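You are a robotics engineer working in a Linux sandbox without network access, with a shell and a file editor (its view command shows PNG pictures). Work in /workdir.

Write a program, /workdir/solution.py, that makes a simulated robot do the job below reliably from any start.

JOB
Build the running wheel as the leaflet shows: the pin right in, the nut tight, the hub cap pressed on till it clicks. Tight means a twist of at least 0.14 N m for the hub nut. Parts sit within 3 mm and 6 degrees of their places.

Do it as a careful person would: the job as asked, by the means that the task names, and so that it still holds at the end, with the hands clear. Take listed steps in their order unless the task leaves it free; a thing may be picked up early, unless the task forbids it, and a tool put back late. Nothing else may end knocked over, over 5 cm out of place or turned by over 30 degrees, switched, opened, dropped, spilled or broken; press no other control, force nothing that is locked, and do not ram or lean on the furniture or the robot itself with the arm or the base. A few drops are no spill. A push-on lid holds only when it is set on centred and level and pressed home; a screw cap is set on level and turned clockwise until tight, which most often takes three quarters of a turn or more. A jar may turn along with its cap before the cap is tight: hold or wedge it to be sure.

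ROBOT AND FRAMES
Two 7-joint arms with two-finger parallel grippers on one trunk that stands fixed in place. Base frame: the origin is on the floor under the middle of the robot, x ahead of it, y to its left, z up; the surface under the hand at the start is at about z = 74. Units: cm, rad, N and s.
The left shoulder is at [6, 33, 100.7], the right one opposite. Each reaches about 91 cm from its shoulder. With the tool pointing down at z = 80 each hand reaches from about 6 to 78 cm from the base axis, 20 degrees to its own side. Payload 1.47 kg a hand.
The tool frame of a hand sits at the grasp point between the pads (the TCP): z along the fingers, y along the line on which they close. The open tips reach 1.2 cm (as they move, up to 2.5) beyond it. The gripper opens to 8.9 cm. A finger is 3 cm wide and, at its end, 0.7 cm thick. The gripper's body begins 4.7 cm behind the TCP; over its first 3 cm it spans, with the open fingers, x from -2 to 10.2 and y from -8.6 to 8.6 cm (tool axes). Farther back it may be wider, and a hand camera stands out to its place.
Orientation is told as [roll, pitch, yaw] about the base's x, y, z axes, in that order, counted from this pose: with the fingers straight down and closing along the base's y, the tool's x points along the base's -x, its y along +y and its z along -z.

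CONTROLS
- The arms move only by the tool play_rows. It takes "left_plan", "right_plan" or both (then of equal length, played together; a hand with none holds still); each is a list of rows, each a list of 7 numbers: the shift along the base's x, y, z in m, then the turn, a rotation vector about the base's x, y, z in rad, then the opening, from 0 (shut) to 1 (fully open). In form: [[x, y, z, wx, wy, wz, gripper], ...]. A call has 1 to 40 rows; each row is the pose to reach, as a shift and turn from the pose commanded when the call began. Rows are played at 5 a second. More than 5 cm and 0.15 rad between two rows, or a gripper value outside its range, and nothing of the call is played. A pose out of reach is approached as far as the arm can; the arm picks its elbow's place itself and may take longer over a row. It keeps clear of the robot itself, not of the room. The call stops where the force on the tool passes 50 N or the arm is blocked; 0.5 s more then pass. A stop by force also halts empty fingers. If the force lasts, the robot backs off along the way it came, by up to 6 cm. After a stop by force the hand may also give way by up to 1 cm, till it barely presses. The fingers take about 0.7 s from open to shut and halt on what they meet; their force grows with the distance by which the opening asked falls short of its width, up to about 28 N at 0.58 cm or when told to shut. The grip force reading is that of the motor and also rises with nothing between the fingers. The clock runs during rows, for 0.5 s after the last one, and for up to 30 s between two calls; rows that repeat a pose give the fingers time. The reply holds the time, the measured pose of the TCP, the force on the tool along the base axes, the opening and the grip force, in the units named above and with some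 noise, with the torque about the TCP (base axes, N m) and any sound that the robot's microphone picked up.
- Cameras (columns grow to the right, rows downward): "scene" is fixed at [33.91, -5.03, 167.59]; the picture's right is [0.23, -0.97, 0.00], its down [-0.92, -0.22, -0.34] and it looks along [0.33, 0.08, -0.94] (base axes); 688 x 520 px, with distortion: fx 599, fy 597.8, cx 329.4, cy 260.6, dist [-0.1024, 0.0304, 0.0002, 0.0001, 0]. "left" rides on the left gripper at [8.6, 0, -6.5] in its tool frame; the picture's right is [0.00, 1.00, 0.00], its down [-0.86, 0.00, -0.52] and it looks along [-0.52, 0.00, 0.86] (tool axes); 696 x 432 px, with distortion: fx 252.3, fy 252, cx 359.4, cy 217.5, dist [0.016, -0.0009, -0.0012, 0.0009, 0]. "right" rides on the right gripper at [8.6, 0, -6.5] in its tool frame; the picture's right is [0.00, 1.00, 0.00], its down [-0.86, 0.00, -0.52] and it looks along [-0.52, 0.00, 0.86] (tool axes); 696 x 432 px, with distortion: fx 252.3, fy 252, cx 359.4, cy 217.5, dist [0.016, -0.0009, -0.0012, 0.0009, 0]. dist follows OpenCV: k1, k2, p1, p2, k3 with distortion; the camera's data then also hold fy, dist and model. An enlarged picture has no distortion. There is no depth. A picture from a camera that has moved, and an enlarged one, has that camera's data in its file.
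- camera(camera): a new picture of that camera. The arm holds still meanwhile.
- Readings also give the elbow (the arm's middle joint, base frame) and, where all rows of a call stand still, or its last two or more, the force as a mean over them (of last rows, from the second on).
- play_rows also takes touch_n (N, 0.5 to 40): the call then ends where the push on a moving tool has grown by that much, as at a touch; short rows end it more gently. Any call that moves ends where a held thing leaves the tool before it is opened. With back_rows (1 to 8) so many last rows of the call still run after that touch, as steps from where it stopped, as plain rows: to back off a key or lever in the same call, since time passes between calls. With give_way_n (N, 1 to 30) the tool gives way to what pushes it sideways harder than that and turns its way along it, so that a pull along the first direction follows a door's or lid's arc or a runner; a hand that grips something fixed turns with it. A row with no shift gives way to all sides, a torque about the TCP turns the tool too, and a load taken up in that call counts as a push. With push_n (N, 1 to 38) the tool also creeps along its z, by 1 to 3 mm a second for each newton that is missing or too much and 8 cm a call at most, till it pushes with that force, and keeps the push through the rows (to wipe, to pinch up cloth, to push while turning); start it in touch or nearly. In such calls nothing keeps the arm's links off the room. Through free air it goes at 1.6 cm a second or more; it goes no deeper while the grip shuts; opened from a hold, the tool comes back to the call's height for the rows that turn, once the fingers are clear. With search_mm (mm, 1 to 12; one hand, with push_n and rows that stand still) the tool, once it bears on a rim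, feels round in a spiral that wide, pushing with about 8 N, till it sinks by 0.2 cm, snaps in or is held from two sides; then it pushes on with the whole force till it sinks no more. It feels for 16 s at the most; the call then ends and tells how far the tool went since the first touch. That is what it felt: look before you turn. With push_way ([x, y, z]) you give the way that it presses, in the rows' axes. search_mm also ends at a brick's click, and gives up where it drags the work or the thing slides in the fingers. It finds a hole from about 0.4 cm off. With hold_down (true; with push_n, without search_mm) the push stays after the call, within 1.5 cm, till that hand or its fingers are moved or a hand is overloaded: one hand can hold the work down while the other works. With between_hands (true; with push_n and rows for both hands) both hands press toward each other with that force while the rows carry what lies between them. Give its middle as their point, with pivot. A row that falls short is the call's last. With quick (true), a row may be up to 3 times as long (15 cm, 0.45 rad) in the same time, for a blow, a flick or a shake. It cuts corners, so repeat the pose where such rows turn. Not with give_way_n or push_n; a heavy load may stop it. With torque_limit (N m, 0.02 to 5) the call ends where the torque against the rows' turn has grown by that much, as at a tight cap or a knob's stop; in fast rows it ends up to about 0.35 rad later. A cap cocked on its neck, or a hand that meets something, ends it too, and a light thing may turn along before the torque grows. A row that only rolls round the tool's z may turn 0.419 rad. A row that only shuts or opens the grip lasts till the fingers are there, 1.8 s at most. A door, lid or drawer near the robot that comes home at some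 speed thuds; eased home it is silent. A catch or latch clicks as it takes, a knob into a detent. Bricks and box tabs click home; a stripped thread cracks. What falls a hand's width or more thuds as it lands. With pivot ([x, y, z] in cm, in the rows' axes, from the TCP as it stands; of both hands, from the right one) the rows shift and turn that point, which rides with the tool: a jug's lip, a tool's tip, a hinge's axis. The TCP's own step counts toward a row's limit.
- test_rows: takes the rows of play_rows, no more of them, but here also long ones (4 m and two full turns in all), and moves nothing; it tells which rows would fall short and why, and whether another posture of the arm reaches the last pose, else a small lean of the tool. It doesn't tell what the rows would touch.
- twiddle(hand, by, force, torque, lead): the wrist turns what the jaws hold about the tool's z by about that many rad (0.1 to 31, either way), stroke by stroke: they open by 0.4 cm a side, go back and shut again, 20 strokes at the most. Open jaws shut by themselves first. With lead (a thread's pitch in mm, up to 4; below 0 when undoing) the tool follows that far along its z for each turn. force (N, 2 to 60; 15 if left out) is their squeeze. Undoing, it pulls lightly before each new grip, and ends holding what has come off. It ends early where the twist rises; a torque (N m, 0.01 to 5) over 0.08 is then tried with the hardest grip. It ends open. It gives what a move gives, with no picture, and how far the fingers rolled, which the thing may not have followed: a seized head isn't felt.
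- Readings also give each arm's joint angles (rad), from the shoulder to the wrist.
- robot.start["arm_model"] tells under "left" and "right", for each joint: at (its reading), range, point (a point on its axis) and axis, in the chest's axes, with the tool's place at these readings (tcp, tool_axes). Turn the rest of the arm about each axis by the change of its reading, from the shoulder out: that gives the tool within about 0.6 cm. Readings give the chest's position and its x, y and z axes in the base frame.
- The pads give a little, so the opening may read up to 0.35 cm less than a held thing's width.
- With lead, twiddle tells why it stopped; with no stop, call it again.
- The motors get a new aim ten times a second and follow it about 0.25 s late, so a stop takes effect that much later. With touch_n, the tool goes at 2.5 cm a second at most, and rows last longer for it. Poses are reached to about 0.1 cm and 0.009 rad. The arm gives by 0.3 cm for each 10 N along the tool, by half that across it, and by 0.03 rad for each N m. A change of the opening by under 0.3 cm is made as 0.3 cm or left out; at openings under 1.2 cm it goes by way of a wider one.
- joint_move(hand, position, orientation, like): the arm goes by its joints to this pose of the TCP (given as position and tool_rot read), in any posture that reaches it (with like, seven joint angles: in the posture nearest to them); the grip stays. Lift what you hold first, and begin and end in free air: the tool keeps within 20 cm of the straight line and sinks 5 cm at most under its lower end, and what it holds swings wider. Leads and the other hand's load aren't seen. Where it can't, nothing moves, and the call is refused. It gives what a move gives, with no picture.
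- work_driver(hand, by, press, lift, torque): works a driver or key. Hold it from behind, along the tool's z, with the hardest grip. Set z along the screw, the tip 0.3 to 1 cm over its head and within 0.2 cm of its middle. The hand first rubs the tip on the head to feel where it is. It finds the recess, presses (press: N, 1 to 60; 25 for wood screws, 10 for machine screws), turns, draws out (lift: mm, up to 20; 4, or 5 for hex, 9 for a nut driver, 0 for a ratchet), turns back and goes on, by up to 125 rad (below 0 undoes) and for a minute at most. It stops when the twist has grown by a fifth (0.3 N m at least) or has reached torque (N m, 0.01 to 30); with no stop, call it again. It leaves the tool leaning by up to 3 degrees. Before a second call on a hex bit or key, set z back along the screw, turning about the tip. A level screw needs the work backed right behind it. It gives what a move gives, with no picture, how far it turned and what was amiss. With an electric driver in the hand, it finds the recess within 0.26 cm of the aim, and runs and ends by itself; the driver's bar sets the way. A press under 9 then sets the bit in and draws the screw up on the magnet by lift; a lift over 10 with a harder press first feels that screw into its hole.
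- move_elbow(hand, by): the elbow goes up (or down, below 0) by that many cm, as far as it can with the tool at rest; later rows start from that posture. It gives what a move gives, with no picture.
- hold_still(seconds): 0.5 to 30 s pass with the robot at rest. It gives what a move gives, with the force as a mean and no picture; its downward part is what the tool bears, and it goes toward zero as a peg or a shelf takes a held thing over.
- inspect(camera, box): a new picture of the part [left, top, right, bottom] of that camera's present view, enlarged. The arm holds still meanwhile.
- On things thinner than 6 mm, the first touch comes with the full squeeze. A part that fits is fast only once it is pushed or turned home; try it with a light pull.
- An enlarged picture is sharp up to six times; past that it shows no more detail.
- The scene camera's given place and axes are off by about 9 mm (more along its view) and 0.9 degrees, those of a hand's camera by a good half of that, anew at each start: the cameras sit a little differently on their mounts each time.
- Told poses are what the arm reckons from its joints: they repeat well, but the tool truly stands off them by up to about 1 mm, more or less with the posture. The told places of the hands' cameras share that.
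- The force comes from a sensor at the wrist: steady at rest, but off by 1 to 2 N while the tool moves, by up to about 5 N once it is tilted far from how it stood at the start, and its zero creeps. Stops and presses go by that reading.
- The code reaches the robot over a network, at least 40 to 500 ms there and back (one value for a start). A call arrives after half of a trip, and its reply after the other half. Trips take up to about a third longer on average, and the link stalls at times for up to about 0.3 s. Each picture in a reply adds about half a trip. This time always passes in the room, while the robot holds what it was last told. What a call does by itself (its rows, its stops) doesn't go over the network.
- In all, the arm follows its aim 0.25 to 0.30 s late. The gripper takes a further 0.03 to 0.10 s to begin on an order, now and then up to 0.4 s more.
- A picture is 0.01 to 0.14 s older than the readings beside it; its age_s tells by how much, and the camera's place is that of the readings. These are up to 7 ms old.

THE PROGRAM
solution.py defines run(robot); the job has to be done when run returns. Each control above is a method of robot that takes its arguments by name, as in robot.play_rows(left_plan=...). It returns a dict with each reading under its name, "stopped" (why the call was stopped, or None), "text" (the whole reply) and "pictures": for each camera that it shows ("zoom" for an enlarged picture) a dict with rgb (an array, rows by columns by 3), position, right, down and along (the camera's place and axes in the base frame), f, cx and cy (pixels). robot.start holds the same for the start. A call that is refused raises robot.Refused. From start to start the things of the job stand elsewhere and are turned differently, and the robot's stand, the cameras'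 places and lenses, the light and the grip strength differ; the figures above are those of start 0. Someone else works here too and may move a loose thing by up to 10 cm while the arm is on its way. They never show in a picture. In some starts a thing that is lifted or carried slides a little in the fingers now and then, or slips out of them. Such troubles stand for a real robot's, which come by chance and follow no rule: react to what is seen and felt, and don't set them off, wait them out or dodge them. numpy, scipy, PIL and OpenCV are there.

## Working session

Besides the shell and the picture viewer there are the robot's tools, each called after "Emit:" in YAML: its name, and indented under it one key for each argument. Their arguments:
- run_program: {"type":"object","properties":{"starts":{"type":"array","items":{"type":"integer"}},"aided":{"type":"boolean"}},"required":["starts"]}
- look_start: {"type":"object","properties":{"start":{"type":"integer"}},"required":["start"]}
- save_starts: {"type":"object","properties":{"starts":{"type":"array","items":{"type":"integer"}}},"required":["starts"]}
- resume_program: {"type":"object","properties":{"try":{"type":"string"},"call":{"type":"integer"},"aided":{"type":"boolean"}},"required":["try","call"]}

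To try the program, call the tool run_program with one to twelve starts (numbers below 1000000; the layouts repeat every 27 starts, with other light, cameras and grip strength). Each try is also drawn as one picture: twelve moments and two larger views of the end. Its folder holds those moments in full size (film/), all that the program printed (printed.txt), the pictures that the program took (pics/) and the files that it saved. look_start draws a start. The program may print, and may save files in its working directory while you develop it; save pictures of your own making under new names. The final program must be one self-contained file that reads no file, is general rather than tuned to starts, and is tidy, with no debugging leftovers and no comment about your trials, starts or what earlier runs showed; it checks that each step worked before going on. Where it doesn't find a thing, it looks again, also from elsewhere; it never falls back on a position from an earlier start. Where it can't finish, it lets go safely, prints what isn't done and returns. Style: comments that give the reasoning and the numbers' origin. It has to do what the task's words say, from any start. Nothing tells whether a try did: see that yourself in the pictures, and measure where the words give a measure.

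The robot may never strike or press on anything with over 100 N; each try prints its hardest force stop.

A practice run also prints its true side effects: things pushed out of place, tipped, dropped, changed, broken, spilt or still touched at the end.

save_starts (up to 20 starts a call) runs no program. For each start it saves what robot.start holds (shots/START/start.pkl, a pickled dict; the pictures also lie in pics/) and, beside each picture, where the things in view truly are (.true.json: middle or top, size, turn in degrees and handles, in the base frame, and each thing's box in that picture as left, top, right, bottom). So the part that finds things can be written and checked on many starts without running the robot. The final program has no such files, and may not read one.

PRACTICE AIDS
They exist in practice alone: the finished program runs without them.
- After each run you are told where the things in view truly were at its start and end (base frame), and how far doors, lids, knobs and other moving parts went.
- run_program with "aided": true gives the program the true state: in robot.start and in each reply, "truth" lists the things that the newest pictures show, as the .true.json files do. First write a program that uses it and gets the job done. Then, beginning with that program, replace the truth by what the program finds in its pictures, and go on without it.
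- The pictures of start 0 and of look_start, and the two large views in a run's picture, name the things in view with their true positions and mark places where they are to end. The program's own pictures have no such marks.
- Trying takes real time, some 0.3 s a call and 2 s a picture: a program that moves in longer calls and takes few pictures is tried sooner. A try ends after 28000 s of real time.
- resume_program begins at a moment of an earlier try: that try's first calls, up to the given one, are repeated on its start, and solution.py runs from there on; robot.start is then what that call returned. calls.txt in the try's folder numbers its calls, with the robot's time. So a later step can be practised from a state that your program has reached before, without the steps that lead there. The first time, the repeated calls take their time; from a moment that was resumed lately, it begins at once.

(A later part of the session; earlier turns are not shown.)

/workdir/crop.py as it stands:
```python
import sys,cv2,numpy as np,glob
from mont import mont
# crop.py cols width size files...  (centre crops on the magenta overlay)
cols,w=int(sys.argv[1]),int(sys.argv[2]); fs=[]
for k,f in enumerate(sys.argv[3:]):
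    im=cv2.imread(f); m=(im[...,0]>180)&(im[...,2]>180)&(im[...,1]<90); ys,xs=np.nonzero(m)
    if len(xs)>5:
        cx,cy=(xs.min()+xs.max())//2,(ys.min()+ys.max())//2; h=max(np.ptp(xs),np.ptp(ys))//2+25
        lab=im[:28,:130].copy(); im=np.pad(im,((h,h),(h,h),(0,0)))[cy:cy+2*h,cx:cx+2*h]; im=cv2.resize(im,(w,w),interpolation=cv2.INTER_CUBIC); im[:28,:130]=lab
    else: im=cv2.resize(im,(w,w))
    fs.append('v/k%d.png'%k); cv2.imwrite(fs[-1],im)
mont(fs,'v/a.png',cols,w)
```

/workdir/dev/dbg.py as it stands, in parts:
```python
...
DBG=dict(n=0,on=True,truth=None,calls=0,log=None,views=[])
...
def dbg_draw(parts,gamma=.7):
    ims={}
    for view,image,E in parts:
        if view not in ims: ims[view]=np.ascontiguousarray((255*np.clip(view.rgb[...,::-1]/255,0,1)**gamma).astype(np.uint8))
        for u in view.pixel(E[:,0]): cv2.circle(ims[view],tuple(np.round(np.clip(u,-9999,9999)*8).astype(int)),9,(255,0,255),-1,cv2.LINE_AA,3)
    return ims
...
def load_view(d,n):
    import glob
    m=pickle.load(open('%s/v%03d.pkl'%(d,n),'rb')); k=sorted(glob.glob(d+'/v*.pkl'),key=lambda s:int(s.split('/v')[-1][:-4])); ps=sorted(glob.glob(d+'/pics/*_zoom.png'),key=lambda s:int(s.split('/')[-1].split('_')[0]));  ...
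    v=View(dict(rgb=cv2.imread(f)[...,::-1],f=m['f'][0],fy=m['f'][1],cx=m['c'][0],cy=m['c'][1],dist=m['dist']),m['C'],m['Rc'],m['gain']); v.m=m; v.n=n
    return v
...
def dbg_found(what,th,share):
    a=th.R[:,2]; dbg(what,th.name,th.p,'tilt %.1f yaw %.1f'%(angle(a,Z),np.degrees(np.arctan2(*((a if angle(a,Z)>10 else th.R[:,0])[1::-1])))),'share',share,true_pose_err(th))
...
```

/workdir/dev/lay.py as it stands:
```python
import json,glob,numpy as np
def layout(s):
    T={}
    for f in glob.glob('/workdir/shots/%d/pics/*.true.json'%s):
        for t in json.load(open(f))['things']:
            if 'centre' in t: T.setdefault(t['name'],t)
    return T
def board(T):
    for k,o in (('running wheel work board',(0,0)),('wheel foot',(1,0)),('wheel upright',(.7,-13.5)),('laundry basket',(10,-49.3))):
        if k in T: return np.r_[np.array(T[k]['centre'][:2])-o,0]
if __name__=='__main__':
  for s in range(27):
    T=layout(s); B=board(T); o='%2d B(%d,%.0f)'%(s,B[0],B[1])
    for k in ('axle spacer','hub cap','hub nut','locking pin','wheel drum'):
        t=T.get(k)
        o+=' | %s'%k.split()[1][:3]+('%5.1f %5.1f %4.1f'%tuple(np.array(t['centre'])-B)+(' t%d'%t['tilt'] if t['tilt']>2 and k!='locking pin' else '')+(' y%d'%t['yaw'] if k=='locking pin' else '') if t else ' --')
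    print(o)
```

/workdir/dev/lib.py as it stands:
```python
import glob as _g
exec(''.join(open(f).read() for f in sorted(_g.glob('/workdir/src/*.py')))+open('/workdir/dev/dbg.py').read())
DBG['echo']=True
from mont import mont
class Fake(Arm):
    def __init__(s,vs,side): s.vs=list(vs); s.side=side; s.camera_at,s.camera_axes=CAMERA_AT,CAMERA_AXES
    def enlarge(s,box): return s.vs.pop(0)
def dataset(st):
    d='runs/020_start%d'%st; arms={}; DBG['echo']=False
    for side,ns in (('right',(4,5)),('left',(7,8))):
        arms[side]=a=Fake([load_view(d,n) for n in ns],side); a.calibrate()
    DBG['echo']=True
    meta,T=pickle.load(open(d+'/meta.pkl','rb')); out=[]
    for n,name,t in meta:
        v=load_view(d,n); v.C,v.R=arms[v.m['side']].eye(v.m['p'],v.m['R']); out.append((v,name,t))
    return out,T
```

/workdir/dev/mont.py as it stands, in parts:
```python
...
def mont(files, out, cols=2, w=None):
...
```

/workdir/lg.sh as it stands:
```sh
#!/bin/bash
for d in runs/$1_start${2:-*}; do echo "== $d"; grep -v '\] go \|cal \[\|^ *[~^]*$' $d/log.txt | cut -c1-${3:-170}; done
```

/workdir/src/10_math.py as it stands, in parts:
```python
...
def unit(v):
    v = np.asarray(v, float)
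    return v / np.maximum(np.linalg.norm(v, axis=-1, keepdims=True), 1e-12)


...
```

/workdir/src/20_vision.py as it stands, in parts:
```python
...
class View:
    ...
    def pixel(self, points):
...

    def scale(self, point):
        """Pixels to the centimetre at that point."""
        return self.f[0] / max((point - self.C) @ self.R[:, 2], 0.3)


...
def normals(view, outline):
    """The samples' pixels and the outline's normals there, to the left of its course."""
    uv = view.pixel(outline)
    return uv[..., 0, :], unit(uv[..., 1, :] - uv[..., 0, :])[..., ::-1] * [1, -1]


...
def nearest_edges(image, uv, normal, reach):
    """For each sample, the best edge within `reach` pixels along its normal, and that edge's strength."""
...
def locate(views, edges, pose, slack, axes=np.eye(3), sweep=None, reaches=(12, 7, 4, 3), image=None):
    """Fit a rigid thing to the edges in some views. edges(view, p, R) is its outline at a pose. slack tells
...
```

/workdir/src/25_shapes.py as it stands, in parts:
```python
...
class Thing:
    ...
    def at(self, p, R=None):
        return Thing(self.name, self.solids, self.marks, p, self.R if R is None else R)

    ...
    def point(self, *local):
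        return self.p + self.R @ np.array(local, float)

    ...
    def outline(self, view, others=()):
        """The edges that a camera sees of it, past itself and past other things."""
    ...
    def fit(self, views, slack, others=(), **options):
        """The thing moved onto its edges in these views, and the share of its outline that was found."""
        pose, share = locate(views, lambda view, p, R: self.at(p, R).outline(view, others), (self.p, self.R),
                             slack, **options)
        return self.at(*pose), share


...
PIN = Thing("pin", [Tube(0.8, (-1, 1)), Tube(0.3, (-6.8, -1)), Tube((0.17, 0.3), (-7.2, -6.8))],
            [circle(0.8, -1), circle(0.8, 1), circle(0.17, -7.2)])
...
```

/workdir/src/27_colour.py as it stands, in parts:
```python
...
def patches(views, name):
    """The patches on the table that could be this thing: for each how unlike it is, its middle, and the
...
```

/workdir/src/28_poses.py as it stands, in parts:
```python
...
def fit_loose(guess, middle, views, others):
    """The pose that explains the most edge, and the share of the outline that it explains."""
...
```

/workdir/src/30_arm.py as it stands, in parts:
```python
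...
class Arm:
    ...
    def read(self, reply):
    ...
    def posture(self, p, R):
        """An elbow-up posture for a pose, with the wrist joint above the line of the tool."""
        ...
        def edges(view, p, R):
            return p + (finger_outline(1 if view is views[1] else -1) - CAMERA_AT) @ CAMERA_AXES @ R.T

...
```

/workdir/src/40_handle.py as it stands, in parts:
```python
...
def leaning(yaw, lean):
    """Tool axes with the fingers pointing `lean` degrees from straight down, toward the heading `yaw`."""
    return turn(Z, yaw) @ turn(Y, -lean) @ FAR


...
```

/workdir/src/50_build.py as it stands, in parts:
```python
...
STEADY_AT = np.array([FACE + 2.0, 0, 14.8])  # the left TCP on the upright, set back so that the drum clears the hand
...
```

View /workdir/start0/pics/000_scene.png

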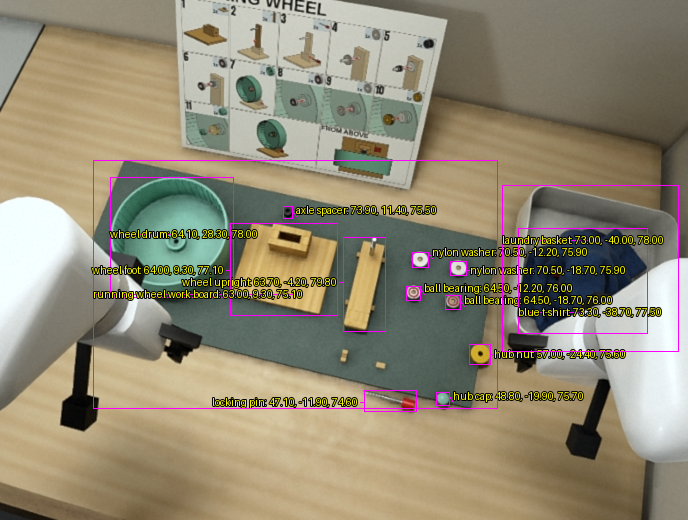

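```bash
cd /workdir; ./lg.sh 023; python3 dev/lay.py; ls runs/023_start32/ | tr '\n' ' '
```

```text
== runs/023_start32
[22] board [62.9   9.35 74.9 ] [ 1. -0. -0.] 0.41
[22] survey drum(59,32) foot(68,9) upright(56,-4) pin(47,-7) nut(60,-21) washer(71,-12) washer(71,-19) bearing(65,-12) bearing(64,-19) cap(45,-21) spacer(59,-10)
[28] true_up [ 70.5 -12.2  75.9] [ 70.46 -12.19  75.9 ] 1.00 1.00 [ 0.05 -0.09  0.02]
[28] SAVED s0
[34] examine upright [56.38 -4.18 76.9 ] tilt 91.6 yaw 0.1 share 0.78 err [0.07 0.02 0.09] (true tilt 0 yaw -90.0)
[34] grip upright z [ 0.17  0.   -0.98] y [ 0. -1. -0.] depth 0.15 gap 1.40
[38] above upright [56.33 -4.18 76.6 ] tilt 90.0 yaw 0.1 share 0.76 err [-0.07  0.02  0.  ] (true tilt 0 yaw -90.0)
[47] load upright [-9.22 -0.01  0.62] moved [ 0.01 -0.01 -0.15] turned [-0.23 -1.35 -0.04] share 0.89 op 3.60
[51] load upright [-9.21 -0.04  0.63] moved [ 0.01 -0.03  0.  ] turned [-0.08  0.04  0.14] share 0.90 op 3.60
[52] side foot [68.05  9.2  75.88] tilt 0.0 yaw 0.9 share 0.62 err [ 0.05 -0.16 -0.02] (true tilt 0 yaw -90.0)
[57] socket 0 0 [0.05 0.07 3.29] [ 0.4 -0.1  0. ]
[62] socket 0.17 0 [ 0.07 -0.03  3.29] [ 0.3 -0.2  0.2]
[68] socket -0.17 0 [ 0.04  0.   -0.08] [0.9 1.1 1. ]
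[68] slid 0.00
[71]    T wheel upright [64.7, 9.2, 83.2] -90.00 91
[71]    T wheel foot [63.9, 9.2, 77.1] -90.00 0
[71] SAVED s1
[76] steady upright [67.63  9.21 75.85] tilt 0.3 yaw -0.0 share 0.70 err [-0.22  0.02 -0.03] (true tilt 91 yaw -90.0)
[80] held [ 0.16 -0.05  0.  ] [-2.65  0.99 12.57]
[86] stand upright [67.77  9.17 75.78] tilt 1.8 yaw 0.3 share 0.75 err [-0.   -0.03 -0.03] (true tilt 90 yaw -90.0)
[86]     [-0.09  1.79  0.27]
[92] examine pin [47.16 -6.66 74.8 ] tilt 82.3 yaw -67.0 share 0.67 err [-0.04 -0.13 -0.21] (true tilt 5 yaw -69.0)
[92] grip pin z [ 0.  0. -1.] y [-0.92 -0.39  0.  ] depth 0.20 gap 0.70
[96] above pin [47.15 -6.48 74.8 ] tilt 82.3 yaw -66.1 share 0.46 err [-0.1   0.03 -0.22] (true tilt 5 yaw -69.0)
[96] Traceback (most recent call last):
  File "solution.py", line 1489, in run
    b.insert_pin(); tr(b,'upright','foot','pin'); save(b,'s2')
  File "solution.py", line 1272, in insert_pin
    self.fetch(PIN)
  File "solution.py", line 1136, in fetch
    self.relocate(thing)
  File "solution.py", line 1146, in relocate
    self.take(arm, thing, plan)
  File "solution.py", line 1050, in take
    raise Trouble("the %s is not where it was" % thing.name)
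<run_path>.Trouble: the pin is not where it was
[96] wall 203.55
 0 B(63,9) | spa 10.9   2.1 75.5 | cap-14.2 -29.2 75.7 | nut -6.0 -33.7 75.6 | pin-15.9 -21.2 74.6 y-93 | dru  1.1  19.0 78.0
 1 B(63,9) | spa 11.5  -5.3 75.5 | cap-25.8 -25.2 74.8 | nut -0.9 -33.5 75.6 | pin-11.2 -15.6 76.1 y-90 | dru -4.3  22.5 78.0
 2 B(63,9) | spa 11.1 -18.4 75.5 | cap-11.3 -35.7 74.8 | nut -4.5 -28.0 75.6 | pin-10.2 -21.3 75.7 y-73 | dru  2.7  22.5 78.0
 3 B(63,14) | spa 14.0 -17.0 75.5 | cap-17.0 -26.2 74.8 t180 | nut -4.4 -25.6 75.6 | pin-11.2 -15.6 76.1 y-90 | dru -4.4  21.1 78.0
 4 B(63,4) | spa 11.7  -4.1 75.5 | cap-18.1 -28.1 74.8 | nut -6.1 -29.7 75.6 | pin-11.2 -15.6 76.1 y-90 | dru  4.1  20.5 78.0
 5 B(63,9) | spa -3.5 -18.7 75.5 | cap-17.8 -30.7 74.8 t180 | nut -2.7 -30.2 75.6 | pin-17.0 -13.0 74.6 y-69 | dru -3.7  21.7 78.0
 6 B(68,14) | spa -4.5 -21.5 75.5 | cap-13.3 -33.9 75.7 | nut -2.7 -25.2 75.6 | pin-17.4 -22.0 74.6 y75 | dru -2.3  21.8 78.0
 7 B(68,4) | spa 12.6 -14.1 75.5 | cap-12.0 -35.9 74.8 | nut -5.5 -33.7 75.6 | pin-13.5 -20.9 75.4 y-33 | dru  5.1  22.6 78.0
 8 B(63,9) | spa 13.2 -15.4 75.5 | cap-22.1 -29.2 74.8 | nut -7.5 -35.5 74.7 | pin-15.0 -19.4 75.1 y-128 | dru -3.8  21.3 78.0
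 9 B(68,9) | spa 12.0 -22.9 75.5 | cap-23.0 -26.4 74.8 | nut -6.7 -33.7 75.6 | pin-12.8 -17.4 75.5 y-111 | dru  1.0  21.5 78.0
10 B(63,9) | spa 14.4   1.4 75.5 | cap-22.1 -26.7 74.8 | nut -4.5 -28.0 75.6 | pin-15.2 -18.9 75.1 y112 | dru -2.1  21.8 78.0
11 B(68,14) | spa -4.8 -18.3 75.5 | cap-28.1 -25.1 74.8 | nut -7.4 -32.4 75.6 | pin-12.8 -21.9 75.4 y0 | dru  1.0  21.5 78.0
12 B(63,14) | spa 11.1   1.6 75.5 | cap-24.8 -26.5 74.8 | nut -4.5 -28.0 75.6 | pin-14.6 -19.4 75.2 y121 | dru  1.0  21.5 78.0
13 B(63,9) | spa 13.6  -5.0 75.5 | cap -9.7 -33.4 75.7 | nut  1.2 -32.7 75.6 | pin-13.9 -12.2 75.4 y-51 | dru  1.0  21.5 78.0
14 B(63,9) | spa 16.4 -15.4 74.8 t90 | cap-10.0 -33.4 75.7 | nut  0.2 -32.5 75.6 | pin-15.1 -21.3 75.1 y-108 | dru  4.0  22.2 78.0
15 B(63,9) | spa 16.3  -5.1 74.8 t90 | cap-12.1 -35.2 74.9 t89 | nut -6.7 -23.8 75.6 | pin-14.2 -16.4 75.3 y-141 | dru  0.5  19.1 78.0
16 B(68,9) | spa 15.9 -14.5 74.6 | cap-18.2 -26.7 74.8 | nut -1.7 -32.9 75.6 | pin-11.8 -23.1 75.5 y1 | dru  1.0  21.5 78.0
17 B(63,9) | spa -4.5 -21.5 75.5 | cap-19.4 -31.8 74.8 | nut -6.9 -33.9 75.6 | pin-19.5 -20.7 74.6 y73 | dru  1.0  21.5 78.0
18 B(63,14) | spa 12.4  -2.6 75.5 | cap-24.2 -25.1 74.8 | nut -6.9 -29.9 75.6 | pin-15.9 -13.8 74.6 y-91 | dru  1.0  21.5 78.0
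19 B(63,9) | spa 12.5 -19.5 75.5 | cap-17.4 -34.9 74.8 | nut -7.5 -26.0 75.6 | pin-18.1 -21.2 74.6 y-72 | dru  2.1  20.6 78.0
20 B(68,4) | spa -4.6 -18.6 75.5 | cap-21.0 -29.9 74.8 | nut -8.8 -23.2 75.6 | pin-15.4 -13.5 75.2 y-23 | dru -2.7  21.9 78.0
21 B(68,14) | spa -3.3 -18.7 75.5 | cap-21.8 -26.1 74.8 | nut -6.1 -28.3 75.6 | pin-17.0 -16.6 74.6 y-89 | dru  3.5  21.0 78.0
22 B(68,9) | spa 13.3 -11.7 75.5 | cap-10.3 -33.2 75.7 | nut  3.3 -32.6 75.6 | pin-17.1 -16.3 74.6 y-109 | dru -4.2  21.2 78.0
23 B(68,14) | spa  0.4 -17.6 75.5 | cap -8.9 -35.3 74.8 | nut -3.4 -30.4 75.6 | pin-15.0 -10.4 75.1 y-111 | dru  1.0  21.5 78.0
24 B(63,9) | spa -2.9 -18.2 75.5 | cap-19.6 -35.3 74.8 | nut -3.3 -23.3 75.6 | pin-18.7 -18.0 74.6 y-65 | dru  2.0  20.5 78.0
25 B(68,9) | spa 10.1   2.2 75.5 | cap-16.4 -34.4 74.8 | nut -3.0 -27.3 75.6 | pin-21.7 -17.1 74.6 y-100 | dru -4.1  22.0 78.0
26 B(68,9) | spa 13.6 -18.9 75.5 | cap-17.9 -30.9 74.8 | nut -7.5 -35.1 74.9 t20 | pin-13.1 -20.9 75.5 y-107 | dru  1.0  21.5 78.0
calls.txt f003.jpg f004.jpg f007.jpg f008.jpg f012.jpg f015.jpg f019.jpg f022.jpg f025.jpg f028.jpg f031.jpg f034.jpg f038.jpg f047.jpg f051.jpg f052.jpg f076.jpg f083.jpg f086.jpg f089.jpg f092.jpg f096.jpg film film.png log.txt moves.txt pics printed.txt s0.pkl s1.pkl solution.py v003.pkl v004.pkl v007.pkl v008.pkl v012.pkl v015.pkl v019.pkl v022.pkl v025.pkl v028.pkl v031.pkl v034.pkl v038.pkl v047.pkl v051.pkl v052.pkl v076.pkl v083.pkl v086.pkl v089.pkl v092.pkl v096.pkl 
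```

```bash
cd /workdir; rm -f v/a.png; python3 crop.py 2 620 runs/023_start32/f052.jpg runs/023_start32/f089.jpg runs/023_start32/f092.jpg runs/023_start32/f096.jpg; cat mont.py
```

```text
import sys, cv2, numpy as np
def mont(files, out, cols=2, w=None):
    ims=[cv2.imread(f) if isinstance(f,str) else f for f in files]
    if w: ims=[cv2.resize(i,(w,int(i.shape[0]*w/i.shape[1])),interpolation=cv2.INTER_AREA if w<i.shape[1] else cv2.INTER_CUBIC) for i in ims]
    H=max(i.shape[0] for i in ims); W=max(i.shape[1] for i in ims)
    rows=(len(ims)+cols-1)//cols
    M=np.zeros((rows*H,cols*W,3),np.uint8)
    for k,i in enumerate(ims):
        M[(k//cols)*H:(k//cols)*H+i.shape[0],(k%cols)*W:(k%cols)*W+i.shape[1]]=i
    cv2.imwrite(out,M)
if __name__=='__main__':
    mont(sys.argv[4:], sys.argv[1], int(sys.argv[2]), int(sys.argv[3]) or None)
```

View /workdir/v/a.png

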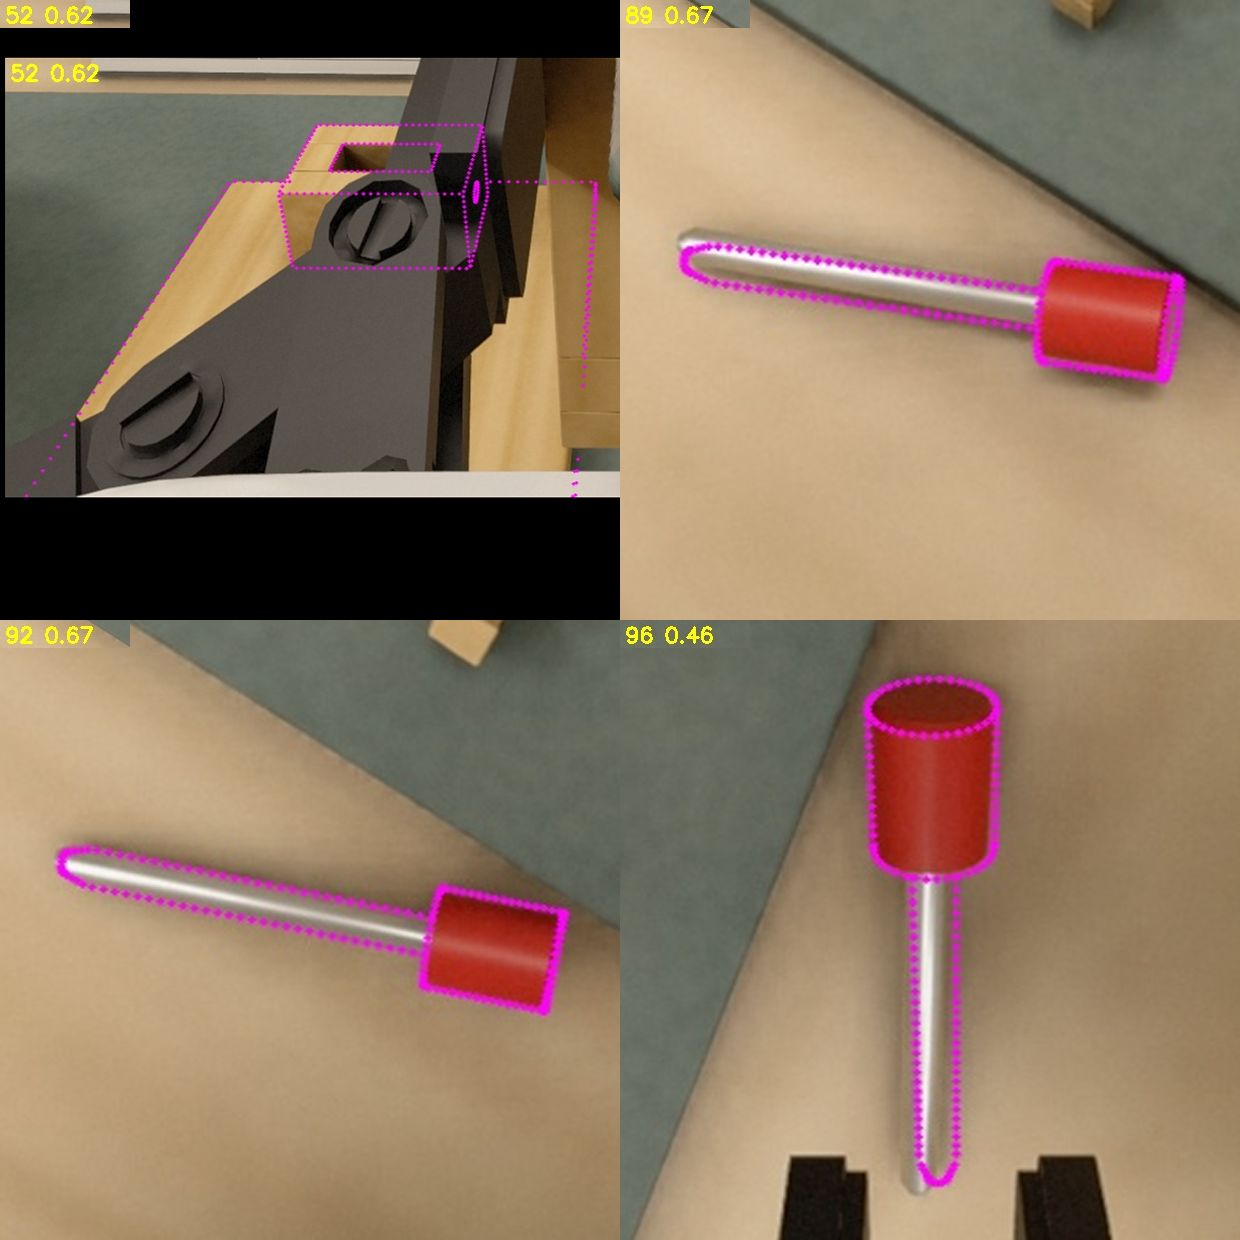

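```bash
cd /workdir; cat dev/ex.py; cat dev/t2.py; cat > dev/t3.py <<'EOF'
import sys; sys.path.insert(0,'.')
exec(open('dev/lib.py').read())
ims=[]
for st in (27,32,41,42,43,53):
    D,T=dataset(st)
    for v,name,t in D:
        if 'pin' in name:
            c=v.pixel(np.array(t['centre'])); h=int(5*v.scale(np.array(t['centre'])))
            k=int(0.35*v.scale(np.array(t['centre'])))|1
            a=np.pad(v.rgb,((h,h),(h,h),(0,0)))[int(c[1]):int(c[1])+2*h,int(c[0]):int(c[0])+2*h]
            b=cv2.morphologyEx(a,cv2.MORPH_OPEN,cv2.getStructuringElement(cv2.MORPH_ELLIPSE,(k,k)))
            ims+= [cv2.resize(x[...,::-1].astype(np.uint8),(300,300)) for x in (a,b)]
mont(ims[:24],'v/a.png',4,300)
EOF
rm -f v/a.png; python3 dev/t3.py
```

```text
FAR=turn(Z,180)@DOWN
LEVEL=turn(Y,-90)@FAR
def tr(robot,*names):
    r=robot.camera(camera='scene'); DBG['truth']=r['truth']
    for t in r['truth']:
        if any(n in t['name'] for n in names): dbg('   T',t['name'],t.get('centre'),t.get('yaw'),t.get('tilt'),t.get('foot_top_z'))
def setup(robot,n):
    S=pickle.load(open('/workdir/shots/0/start.pkl','rb'))
    if 'arm_model' not in robot.start: robot.start['arm_model']=S['arm_model']
    robot.start['pictures']=S['pictures']
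    robot=Counted(robot,n); return robot,Arm(robot,'right'),Arm(robot,'left')
B=np.array([63,9.3,0])
def ring(robot,R,name,c,z0,z1,d,tipx,seat,axle,grab=0.0):
    """c: xy centre, z0..z1 bottom/top, d diameter; seat: x of the part's front face when home"""
    p=np.array([c[0],c[1],z0+grab+2.5])
    R.joints_to(p+[0,0,10],FAR); R.jaws(d+1.2); R.settle(p,FAR,step=2); R.jaws(0,2)
    front=R.R.T@(np.array([c[0],c[1],z0])-R.p); front[1]=0
    R.move(R.p+[0,0,2],step=.5); R.move(R.p+[0,0,10])
    at=lambda x: np.array([x,axle[0],axle[1]])-LEVEL@front
    R.joints_to(at(tipx-8),LEVEL); R.move(at(tipx-1.5),LEVEL); R.move(at(tipx-.4),LEVEL,step=.3); R.zoom(np.array([tipx,*axle]),5)
    return at
exec(open('/workdir/dev/lib.py').read())
D,T=dataset(43); t=[t for t in T if 'spacer' in t['name']][0]; print(t['centre'])
for v,_,_ in D[:4]:
    u=v.pixel(np.array(t['centre'])).astype(int)
    if v.shows(u): print(u); print(v.rgb[u[1]-8:u[1]+9:4,u[0]-8:u[0]+9:4].astype(int).reshape(5,-1))
```

View /workdir/v/a.png

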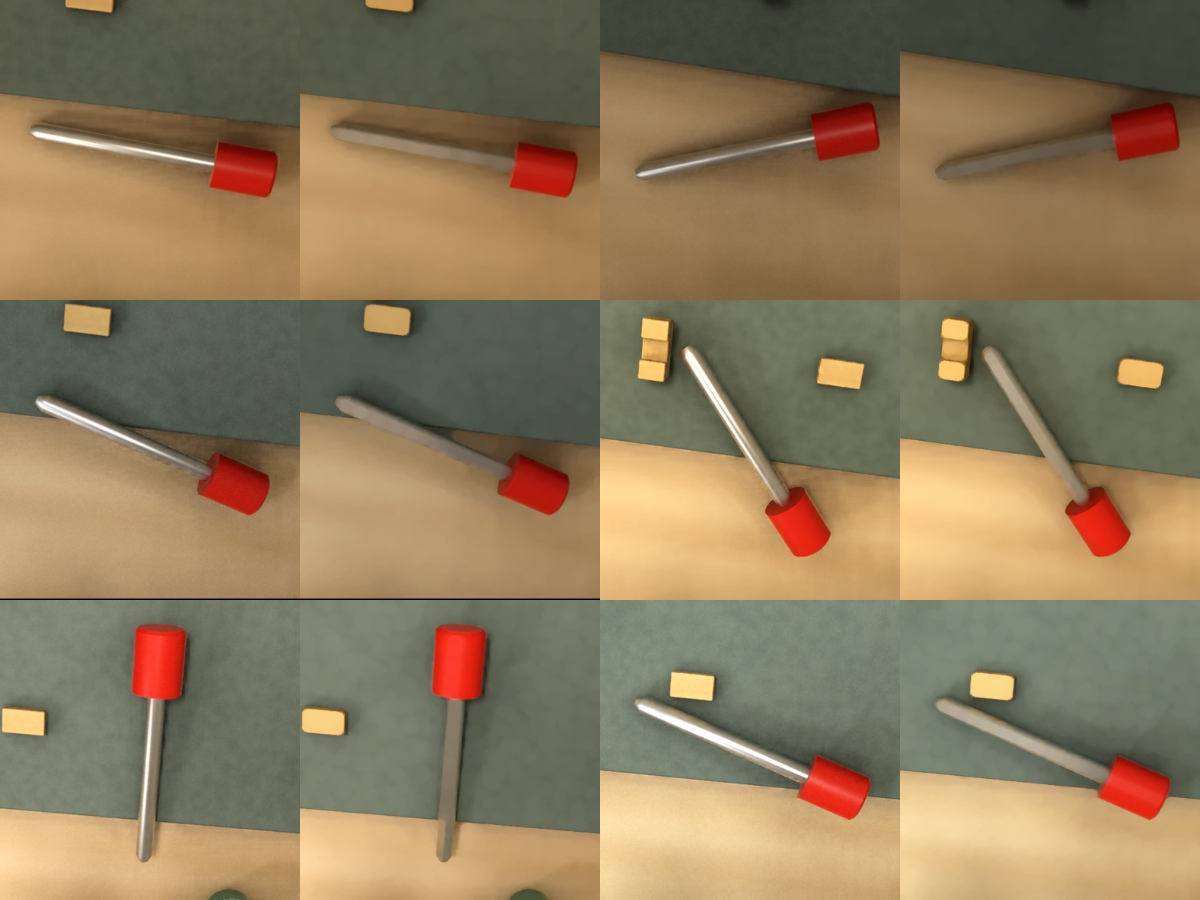

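```bash
cd /workdir; python3 - <<'EOF'
import re
s=open('src/20_vision.py').read()
s=s.replace('''    def scale(self, point):''','''    def dulled(self, point):
        """The tones without the glints on steel about that point, which would outshine its true edges."""
        kernel = cv2.getStructuringElement(cv2.MORPH_ELLIPSE, (int(0.36 * self.scale(point)) | 1,) * 2)
        return cv2.morphologyEx(self.tones, cv2.MORPH_OPEN, kernel)

    def scale(self, point):''')
open('src/20_vision.py','w').write(s)
s=open('src/25_shapes.py').read()
s=s.replace('''        pose, share = locate(views, lambda''','''        if self.name == "pin":
            options["image"] = lambda view: view.dulled(self.point(0, 0, -4))
        pose, share = locate(views, lambda''')
open('src/25_shapes.py','w').write(s)
EOF
cat > dev/t3.py <<'EOF'
import sys; sys.path.insert(0,'.')
exec(open('dev/lib.py').read())
ims=[]
def show():
    for v,im in dbg_draw(DBG['last']).items(): cv2.imwrite('v/t%d.jpg'%len(ims),im); ims.append('v/t%d.jpg'%len(ims))
for st in (27,32,41,42,43,53):
    D,T=dataset(st); DBG['truth']=T
    vs=[v for v,name,t in D if 'pin' in name]
    p=[p for _,p,_ in patches(vs[:1],'pin')][0]
    th,share=fit_loose(PIN.at(p),p,vs,[]); dbg_found(str(st),th,share)
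    th.fit(vs,[.1]*6); show()
vs=[load_view('runs/023_start32',n) for n in (89,92,96)]; DBG['truth']=dataset(32)[1]
p=np.array([47.2,-6.6,74.9]); th,share=fit_loose(PIN.at(p),p,vs[:2],[]); dbg_found('23',th,share)
th.fit(vs[:2],[.1]*6); show()
th,share=th.fit(vs[2:],[0.4, 0.4, 0.02, 0, 0, 1.5],sweep=[.5,.5,0]); dbg_found('above',th,share); show()
os.system('python3 crop.py 3 400 '+' '.join(ims))
EOF
rm -f v/a.png; python3 dev/t3.py
```

```text
27 pin [ 46.72 -15.12  74.34] tilt 82.0 yaw -92.9 share 0.83 err [-0.22 -0.15 -0.69] (true tilt 5 yaw -93.0)
32 pin [47.02 -6.73 74.27] tilt 84.7 yaw -67.1 share 0.81 err [-0.18 -0.18 -0.62] (true tilt 5 yaw -69.0)
41 pin [ 46.84 -15.01  74.47] tilt 95.2 yaw -108.7 share 0.79 err [-0.07 -0.09 -0.35] (true tilt 23 yaw -108.0)
42 pin [46.23 -9.18 74.49] tilt 97.6 yaw -140.8 share 0.85 err [-0.19 -0.14 -0.4 ] (true tilt 7 yaw -141.0)
43 pin [ 59.11 -13.82  75.44] tilt 85.3 yaw 0.8 share 0.91 err [-0.18 -0.07 -0.32] (true tilt 6 yaw 1.0)
53 pin [ 53.81 -14.57  75.24] tilt 84.7 yaw -107.0 share 0.80 err [-0.18 -0.02 -0.54] (true tilt 5 yaw -107.0)
23 pin [47.15 -6.63 74.85] tilt 85.9 yaw -68.6 share 0.82 err [ 0.02 -0.05  0.03] (true tilt 5 yaw -69.0)
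above pin [47.23 -6.55 74.85] tilt 85.9 yaw -68.3 share 0.50 err [0.09 0.02 0.03] (true tilt 5 yaw -69.0)
```

View /workdir/v/a.png

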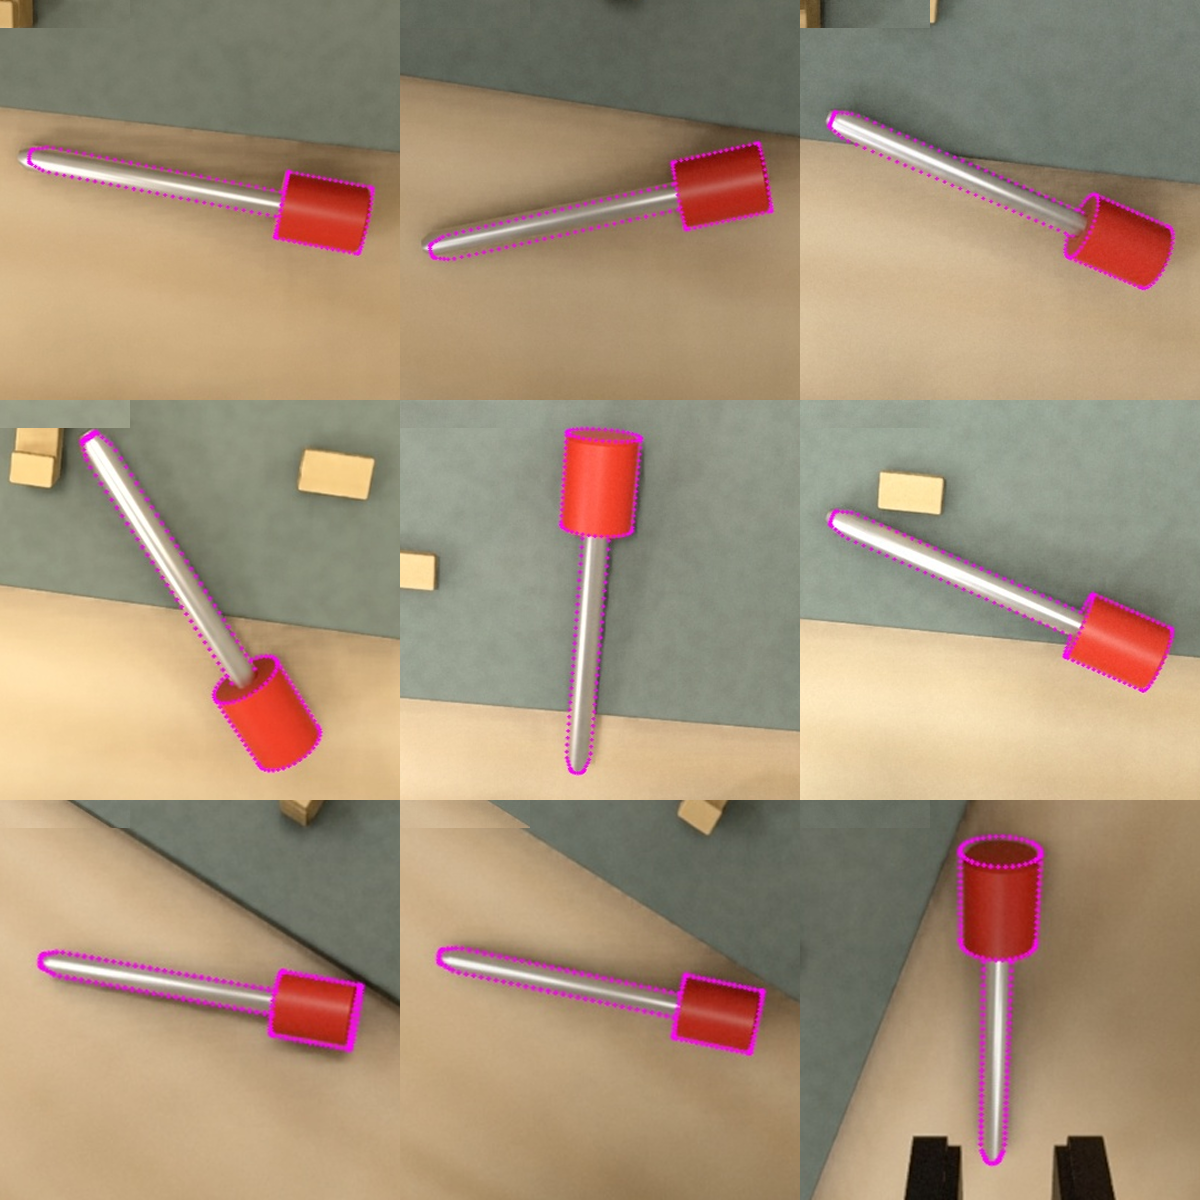

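```bash
cd /workdir; cat > dev/t3.py <<'EOF'
import sys; sys.path.insert(0,'.')
exec(open('dev/lib.py').read())
vs=[load_view('runs/023_start32',n) for n in (89,92,96)]; DBG['truth']=dataset(32)[1]
p=np.array([47.2,-6.6,74.9]); th,share=fit_loose(PIN.at(p),p,vs[:2],[]); dbg_found('23',th,share)
th,share=th.fit(vs[2:],[0.4, 0.4, 0.02, 0, 0, 1.5],sweep=[.5,.5,0]); dbg_found('above',th,share)
v=vs[2]; o=th.outline(v); uv,n=normals(v,o); f,pw=nearest_edges(v.dulled(th.p),uv,n,3)
print(v.scale(th.p)); print(pw); print(((f-uv)*n).sum(1).round(1))
f,pw=nearest_edges(v.dulled(th.p),uv+[150,0],n,3); print(np.percentile(pw,[50,90,99]))
f,pw=nearest_edges(v.dulled(th.p),uv+[-150,-50],n,3); print(np.percentile(pw,[50,90,99]))
EOF
python3 dev/t3.py
```

```text
23 pin [47.15 -6.63 74.85] tilt 85.9 yaw -68.6 share 0.82 err [ 0.02 -0.05  0.03] (true tilt 5 yaw -69.0)
above pin [47.23 -6.55 74.85] tilt 85.9 yaw -68.3 share 0.50 err [0.09 0.02 0.03] (true tilt 5 yaw -69.0)
33.92643876049466
[1.71 1.8  1.72 1.83 1.77 1.79 1.65 1.23 1.29 1.48 1.54 1.1  1.27 1.63 1.79 1.86 1.82 1.7  1.65 0.   0.   0.08 0.   0.   0.   0.24 0.67 0.38 0.32 0.34 0.41 0.54 0.57 0.6  0.51 0.46 0.37 0.28 0.15
 0.   0.   0.   0.   0.   0.   0.53 0.47 0.42 0.   0.29 0.35 0.4  0.27 0.29 0.   0.49 0.8  0.86 0.79 0.69 0.54 0.   0.   0.31 1.82 1.79 1.74 1.65 1.66 1.67 1.54 1.41 1.4  1.4  1.38 1.4  1.7  0.
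 1.68 1.71 1.73 1.67 1.52 1.42 1.55 1.45 1.37 1.48 1.48 1.4  1.59 0.98 0.47 0.32 0.   0.   0.   0.   0.   0.   0.09 0.14 0.2  0.2  0.17 0.15 0.12 0.13 0.   0.   0.   0.   0.   0.   0.   0.   0.
 0.72 0.76 0.   0.48 0.   0.08 0.06 0.18 0.23 0.19 0.2  0.32 0.42 0.39 0.41 0.5  0.6  0.74 0.75 0.77 0.84 0.99 1.1  1.14 1.08 1.   0.94 1.   0.96 0.88 0.16 0.86 0.9  0.86 0.67 0.43 0.64 0.87 0.86]
[ 2.1  2.1  1.6  1.   0.4  0.2 -0.  -0.3 -0.1  0.4  0.1 -0.4 -0.7 -0.7 -0.8 -0.6 -0.3  0.1  0.2 -3.  -1.  -0.1 -3.  -3.  -3.   0.6 -1.4  2.3  1.4  1.   0.1 -0.1 -0.1 -0.1 -0.2 -0.3  0.1 -0.   0.4
 -3.  -3.  -3.  -3.  -3.  -3.  -1.8 -1.6 -1.9 -1.5 -1.8 -1.6 -0.8 -1.6 -2.  -3.   0.1  1.1  1.4  1.6  1.7  2.  -1.  -1.  -0.6 -2.1 -2.1 -2.1 -2.2 -2.3 -2.4 -2.4 -2.4 -2.4 -2.4 -2.4 -2.4 -2.3 -3.
  0.2  0.3  0.1  0.2  0.2  0.2  0.3  0.3  0.3  0.3  0.2  0.3  0.1  2.3 -0.8 -0.4 -3.  -3.  -3.  -3.  -3.  -3.  -0.4 -0.6 -0.8 -0.8 -0.3 -0.8 -0.7 -0.5 -3.  -3.  -3.  -3.  -3.  -3.  -3.  -3.  -3.
 -2.4 -1.4 -3.   0.3 -3.   2.4  0.1 -0.1  0.1  0.2  0.2  0.1  0.1  0.3  0.2  0.2  0.1  0.2  0.2  0.3  0.6  0.8  0.9  1.   1.1  1.3  1.5  1.7  1.7  1.7 -1.8 -0.8 -0.3  0.  -0.1 -0.1 -0.5 -0.6 -0.4]
[0.02 0.05 0.07]
[0.01 0.14 0.33]
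```

```bash
cd /workdir; cat > dev/t3.py <<'EOF'
import sys; sys.path.insert(0,'.')
exec(open('dev/lib.py').read())
class Rb: pass
for st in (0,7,20,1001,1005,1009):
  r=Rb(); r.start=pickle.load(open('shots/%d/start.pkl'%st,'rb')); L=Arm(r,'left'); print(st,L.points[0],r.start['chest position'],L.limits[3])
  for B in ((63,4.3),(68,4.3),(68,9.3),(68,14.3)):
    out=[]
    for lean in (0,3,6):
        top=np.array([B[0]+5,B[1],75.9])+STEADY_AT; toward=unit((L.points[0]-top)*[1,1,0])
        for d in np.arange(0,15,.5):
            q=L.posture(top+(d-.3)*toward+3*Z,leaning(0,lean))
            if q is not None: break
        out.append(d)
    print(B,out,q)
EOF
python3 dev/t3.py
```

```text
0 [  5.99  33.01 100.7 ] [-0.0, 0.01, 100.7] [-0.05  3.16]
(63, 4.3) [np.float64(0.5), np.float64(0.0), np.float64(0.0)] [ 0.44  0.81 -0.    0.98 -0.04  1.26  0.45]
(68, 4.3) [np.float64(5.0), np.float64(3.5), np.float64(2.5)] [ 0.41  0.97 -0.    0.69 -0.04  1.39  0.42]
(68, 9.3) [np.float64(3.0), np.float64(2.0), np.float64(0.5)] [ 0.35  0.99 -0.    0.66 -0.03  1.4   0.35]
(68, 14.3) [np.float64(1.5), np.float64(0.5), np.float64(0.0)] [ 0.28  0.89 -0.    0.84 -0.03  1.32  0.28]
7 [  6.    32.99 100.7 ] [0.0, -0.01, 100.7] [-0.05  3.16]
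(63, 4.3) [np.float64(0.5), np.float64(0.0), np.float64(0.0)] [ 0.44  0.81 -0.    0.98 -0.04  1.26  0.45]
(68, 4.3) [np.float64(5.0), np.float64(3.5), np.float64(2.5)] [ 0.41  0.97 -0.    0.7  -0.04  1.38  0.42]
(68, 9.3) [np.float64(3.0), np.float64(2.0), np.float64(0.5)] [ 0.35  0.99 -0.    0.66 -0.03  1.39  0.35]
(68, 14.3) [np.float64(1.5), np.float64(0.5), np.float64(0.0)] [ 0.28  0.89 -0.    0.84 -0.03  1.31  0.28]
20 [  5.98  32.99 100.7 ] [-0.01, -0.01, 100.7] [-0.05  3.16]
(63, 4.3) [np.float64(0.5), np.float64(0.0), np.float64(0.0)] [ 0.44  0.81 -0.    0.98 -0.04  1.26  0.45]
(68, 4.3) [np.float64(5.0), np.float64(3.5), np.float64(2.5)] [ 0.41  0.97 -0.    0.69 -0.04  1.39  0.42]
(68, 9.3) [np.float64(3.0), np.float64(2.0), np.float64(0.5)] [ 0.35  0.99 -0.    0.66 -0.03  1.4   0.35]
(68, 14.3) [np.float64(1.5), np.float64(0.5), np.float64(0.0)] [ 0.28  0.89 -0.    0.84 -0.03  1.32  0.28]
1001 [  6.01  33.01 100.69] [0.01, 0.01, 100.69] [-0.05  3.16]
(63, 4.3) [np.float64(0.5), np.float64(0.0), np.float64(0.0)] [ 0.44  0.81 -0.    0.98 -0.04  1.26  0.45]
(68, 4.3) [np.float64(5.0), np.float64(3.5), np.float64(2.5)] [ 0.41  0.97 -0.    0.7  -0.04  1.38  0.42]
(68, 9.3) [np.float64(3.0), np.float64(2.0), np.float64(0.5)] [ 0.35  0.99 -0.    0.66 -0.03  1.39  0.35]
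(68, 14.3) [np.float64(1.5), np.float64(0.5), np.float64(0.0)] [ 0.28  0.89 -0.    0.84 -0.03  1.31  0.28]
1005 [  6.    32.99 100.69] [0.0, -0.01, 100.69] [-0.05  3.16]
(63, 4.3) [np.float64(0.5), np.float64(0.0), np.float64(0.0)] [ 0.44  0.81 -0.    0.98 -0.04  1.26  0.45]
(68, 4.3) [np.float64(5.0), np.float64(3.5), np.float64(2.5)] [ 0.41  0.97 -0.    0.69 -0.04  1.38  0.42]
(68, 9.3) [np.float64(3.0), np.float64(2.0), np.float64(0.5)] [ 0.35  0.99 -0.    0.66 -0.03  1.39  0.35]
(68, 14.3) [np.float64(1.5), np.float64(0.5), np.float64(0.0)] [ 0.28  0.89 -0.    0.84 -0.03  1.31  0.28]
1009 [  5.98  33.   100.72] [-0.01, -0.0, 100.72] [-0.05  3.16]
(63, 4.3) [np.float64(0.5), np.float64(0.0), np.float64(0.0)] [ 0.44  0.81 -0.    0.98 -0.04  1.26  0.45]
(68, 4.3) [np.float64(5.0), np.float64(3.5), np.float64(2.5)] [ 0.41  0.97 -0.    0.69 -0.04  1.38  0.42]
(68, 9.3) [np.float64(3.0), np.float64(2.0), np.float64(0.5)] [ 0.35  0.99 -0.    0.66 -0.03  1.4   0.35]
(68, 14.3) [np.float64(1.5), np.float64(0.5), np.float64(0.0)] [ 0.28  0.89 -0.    0.84 -0.03  1.32  0.28]
```

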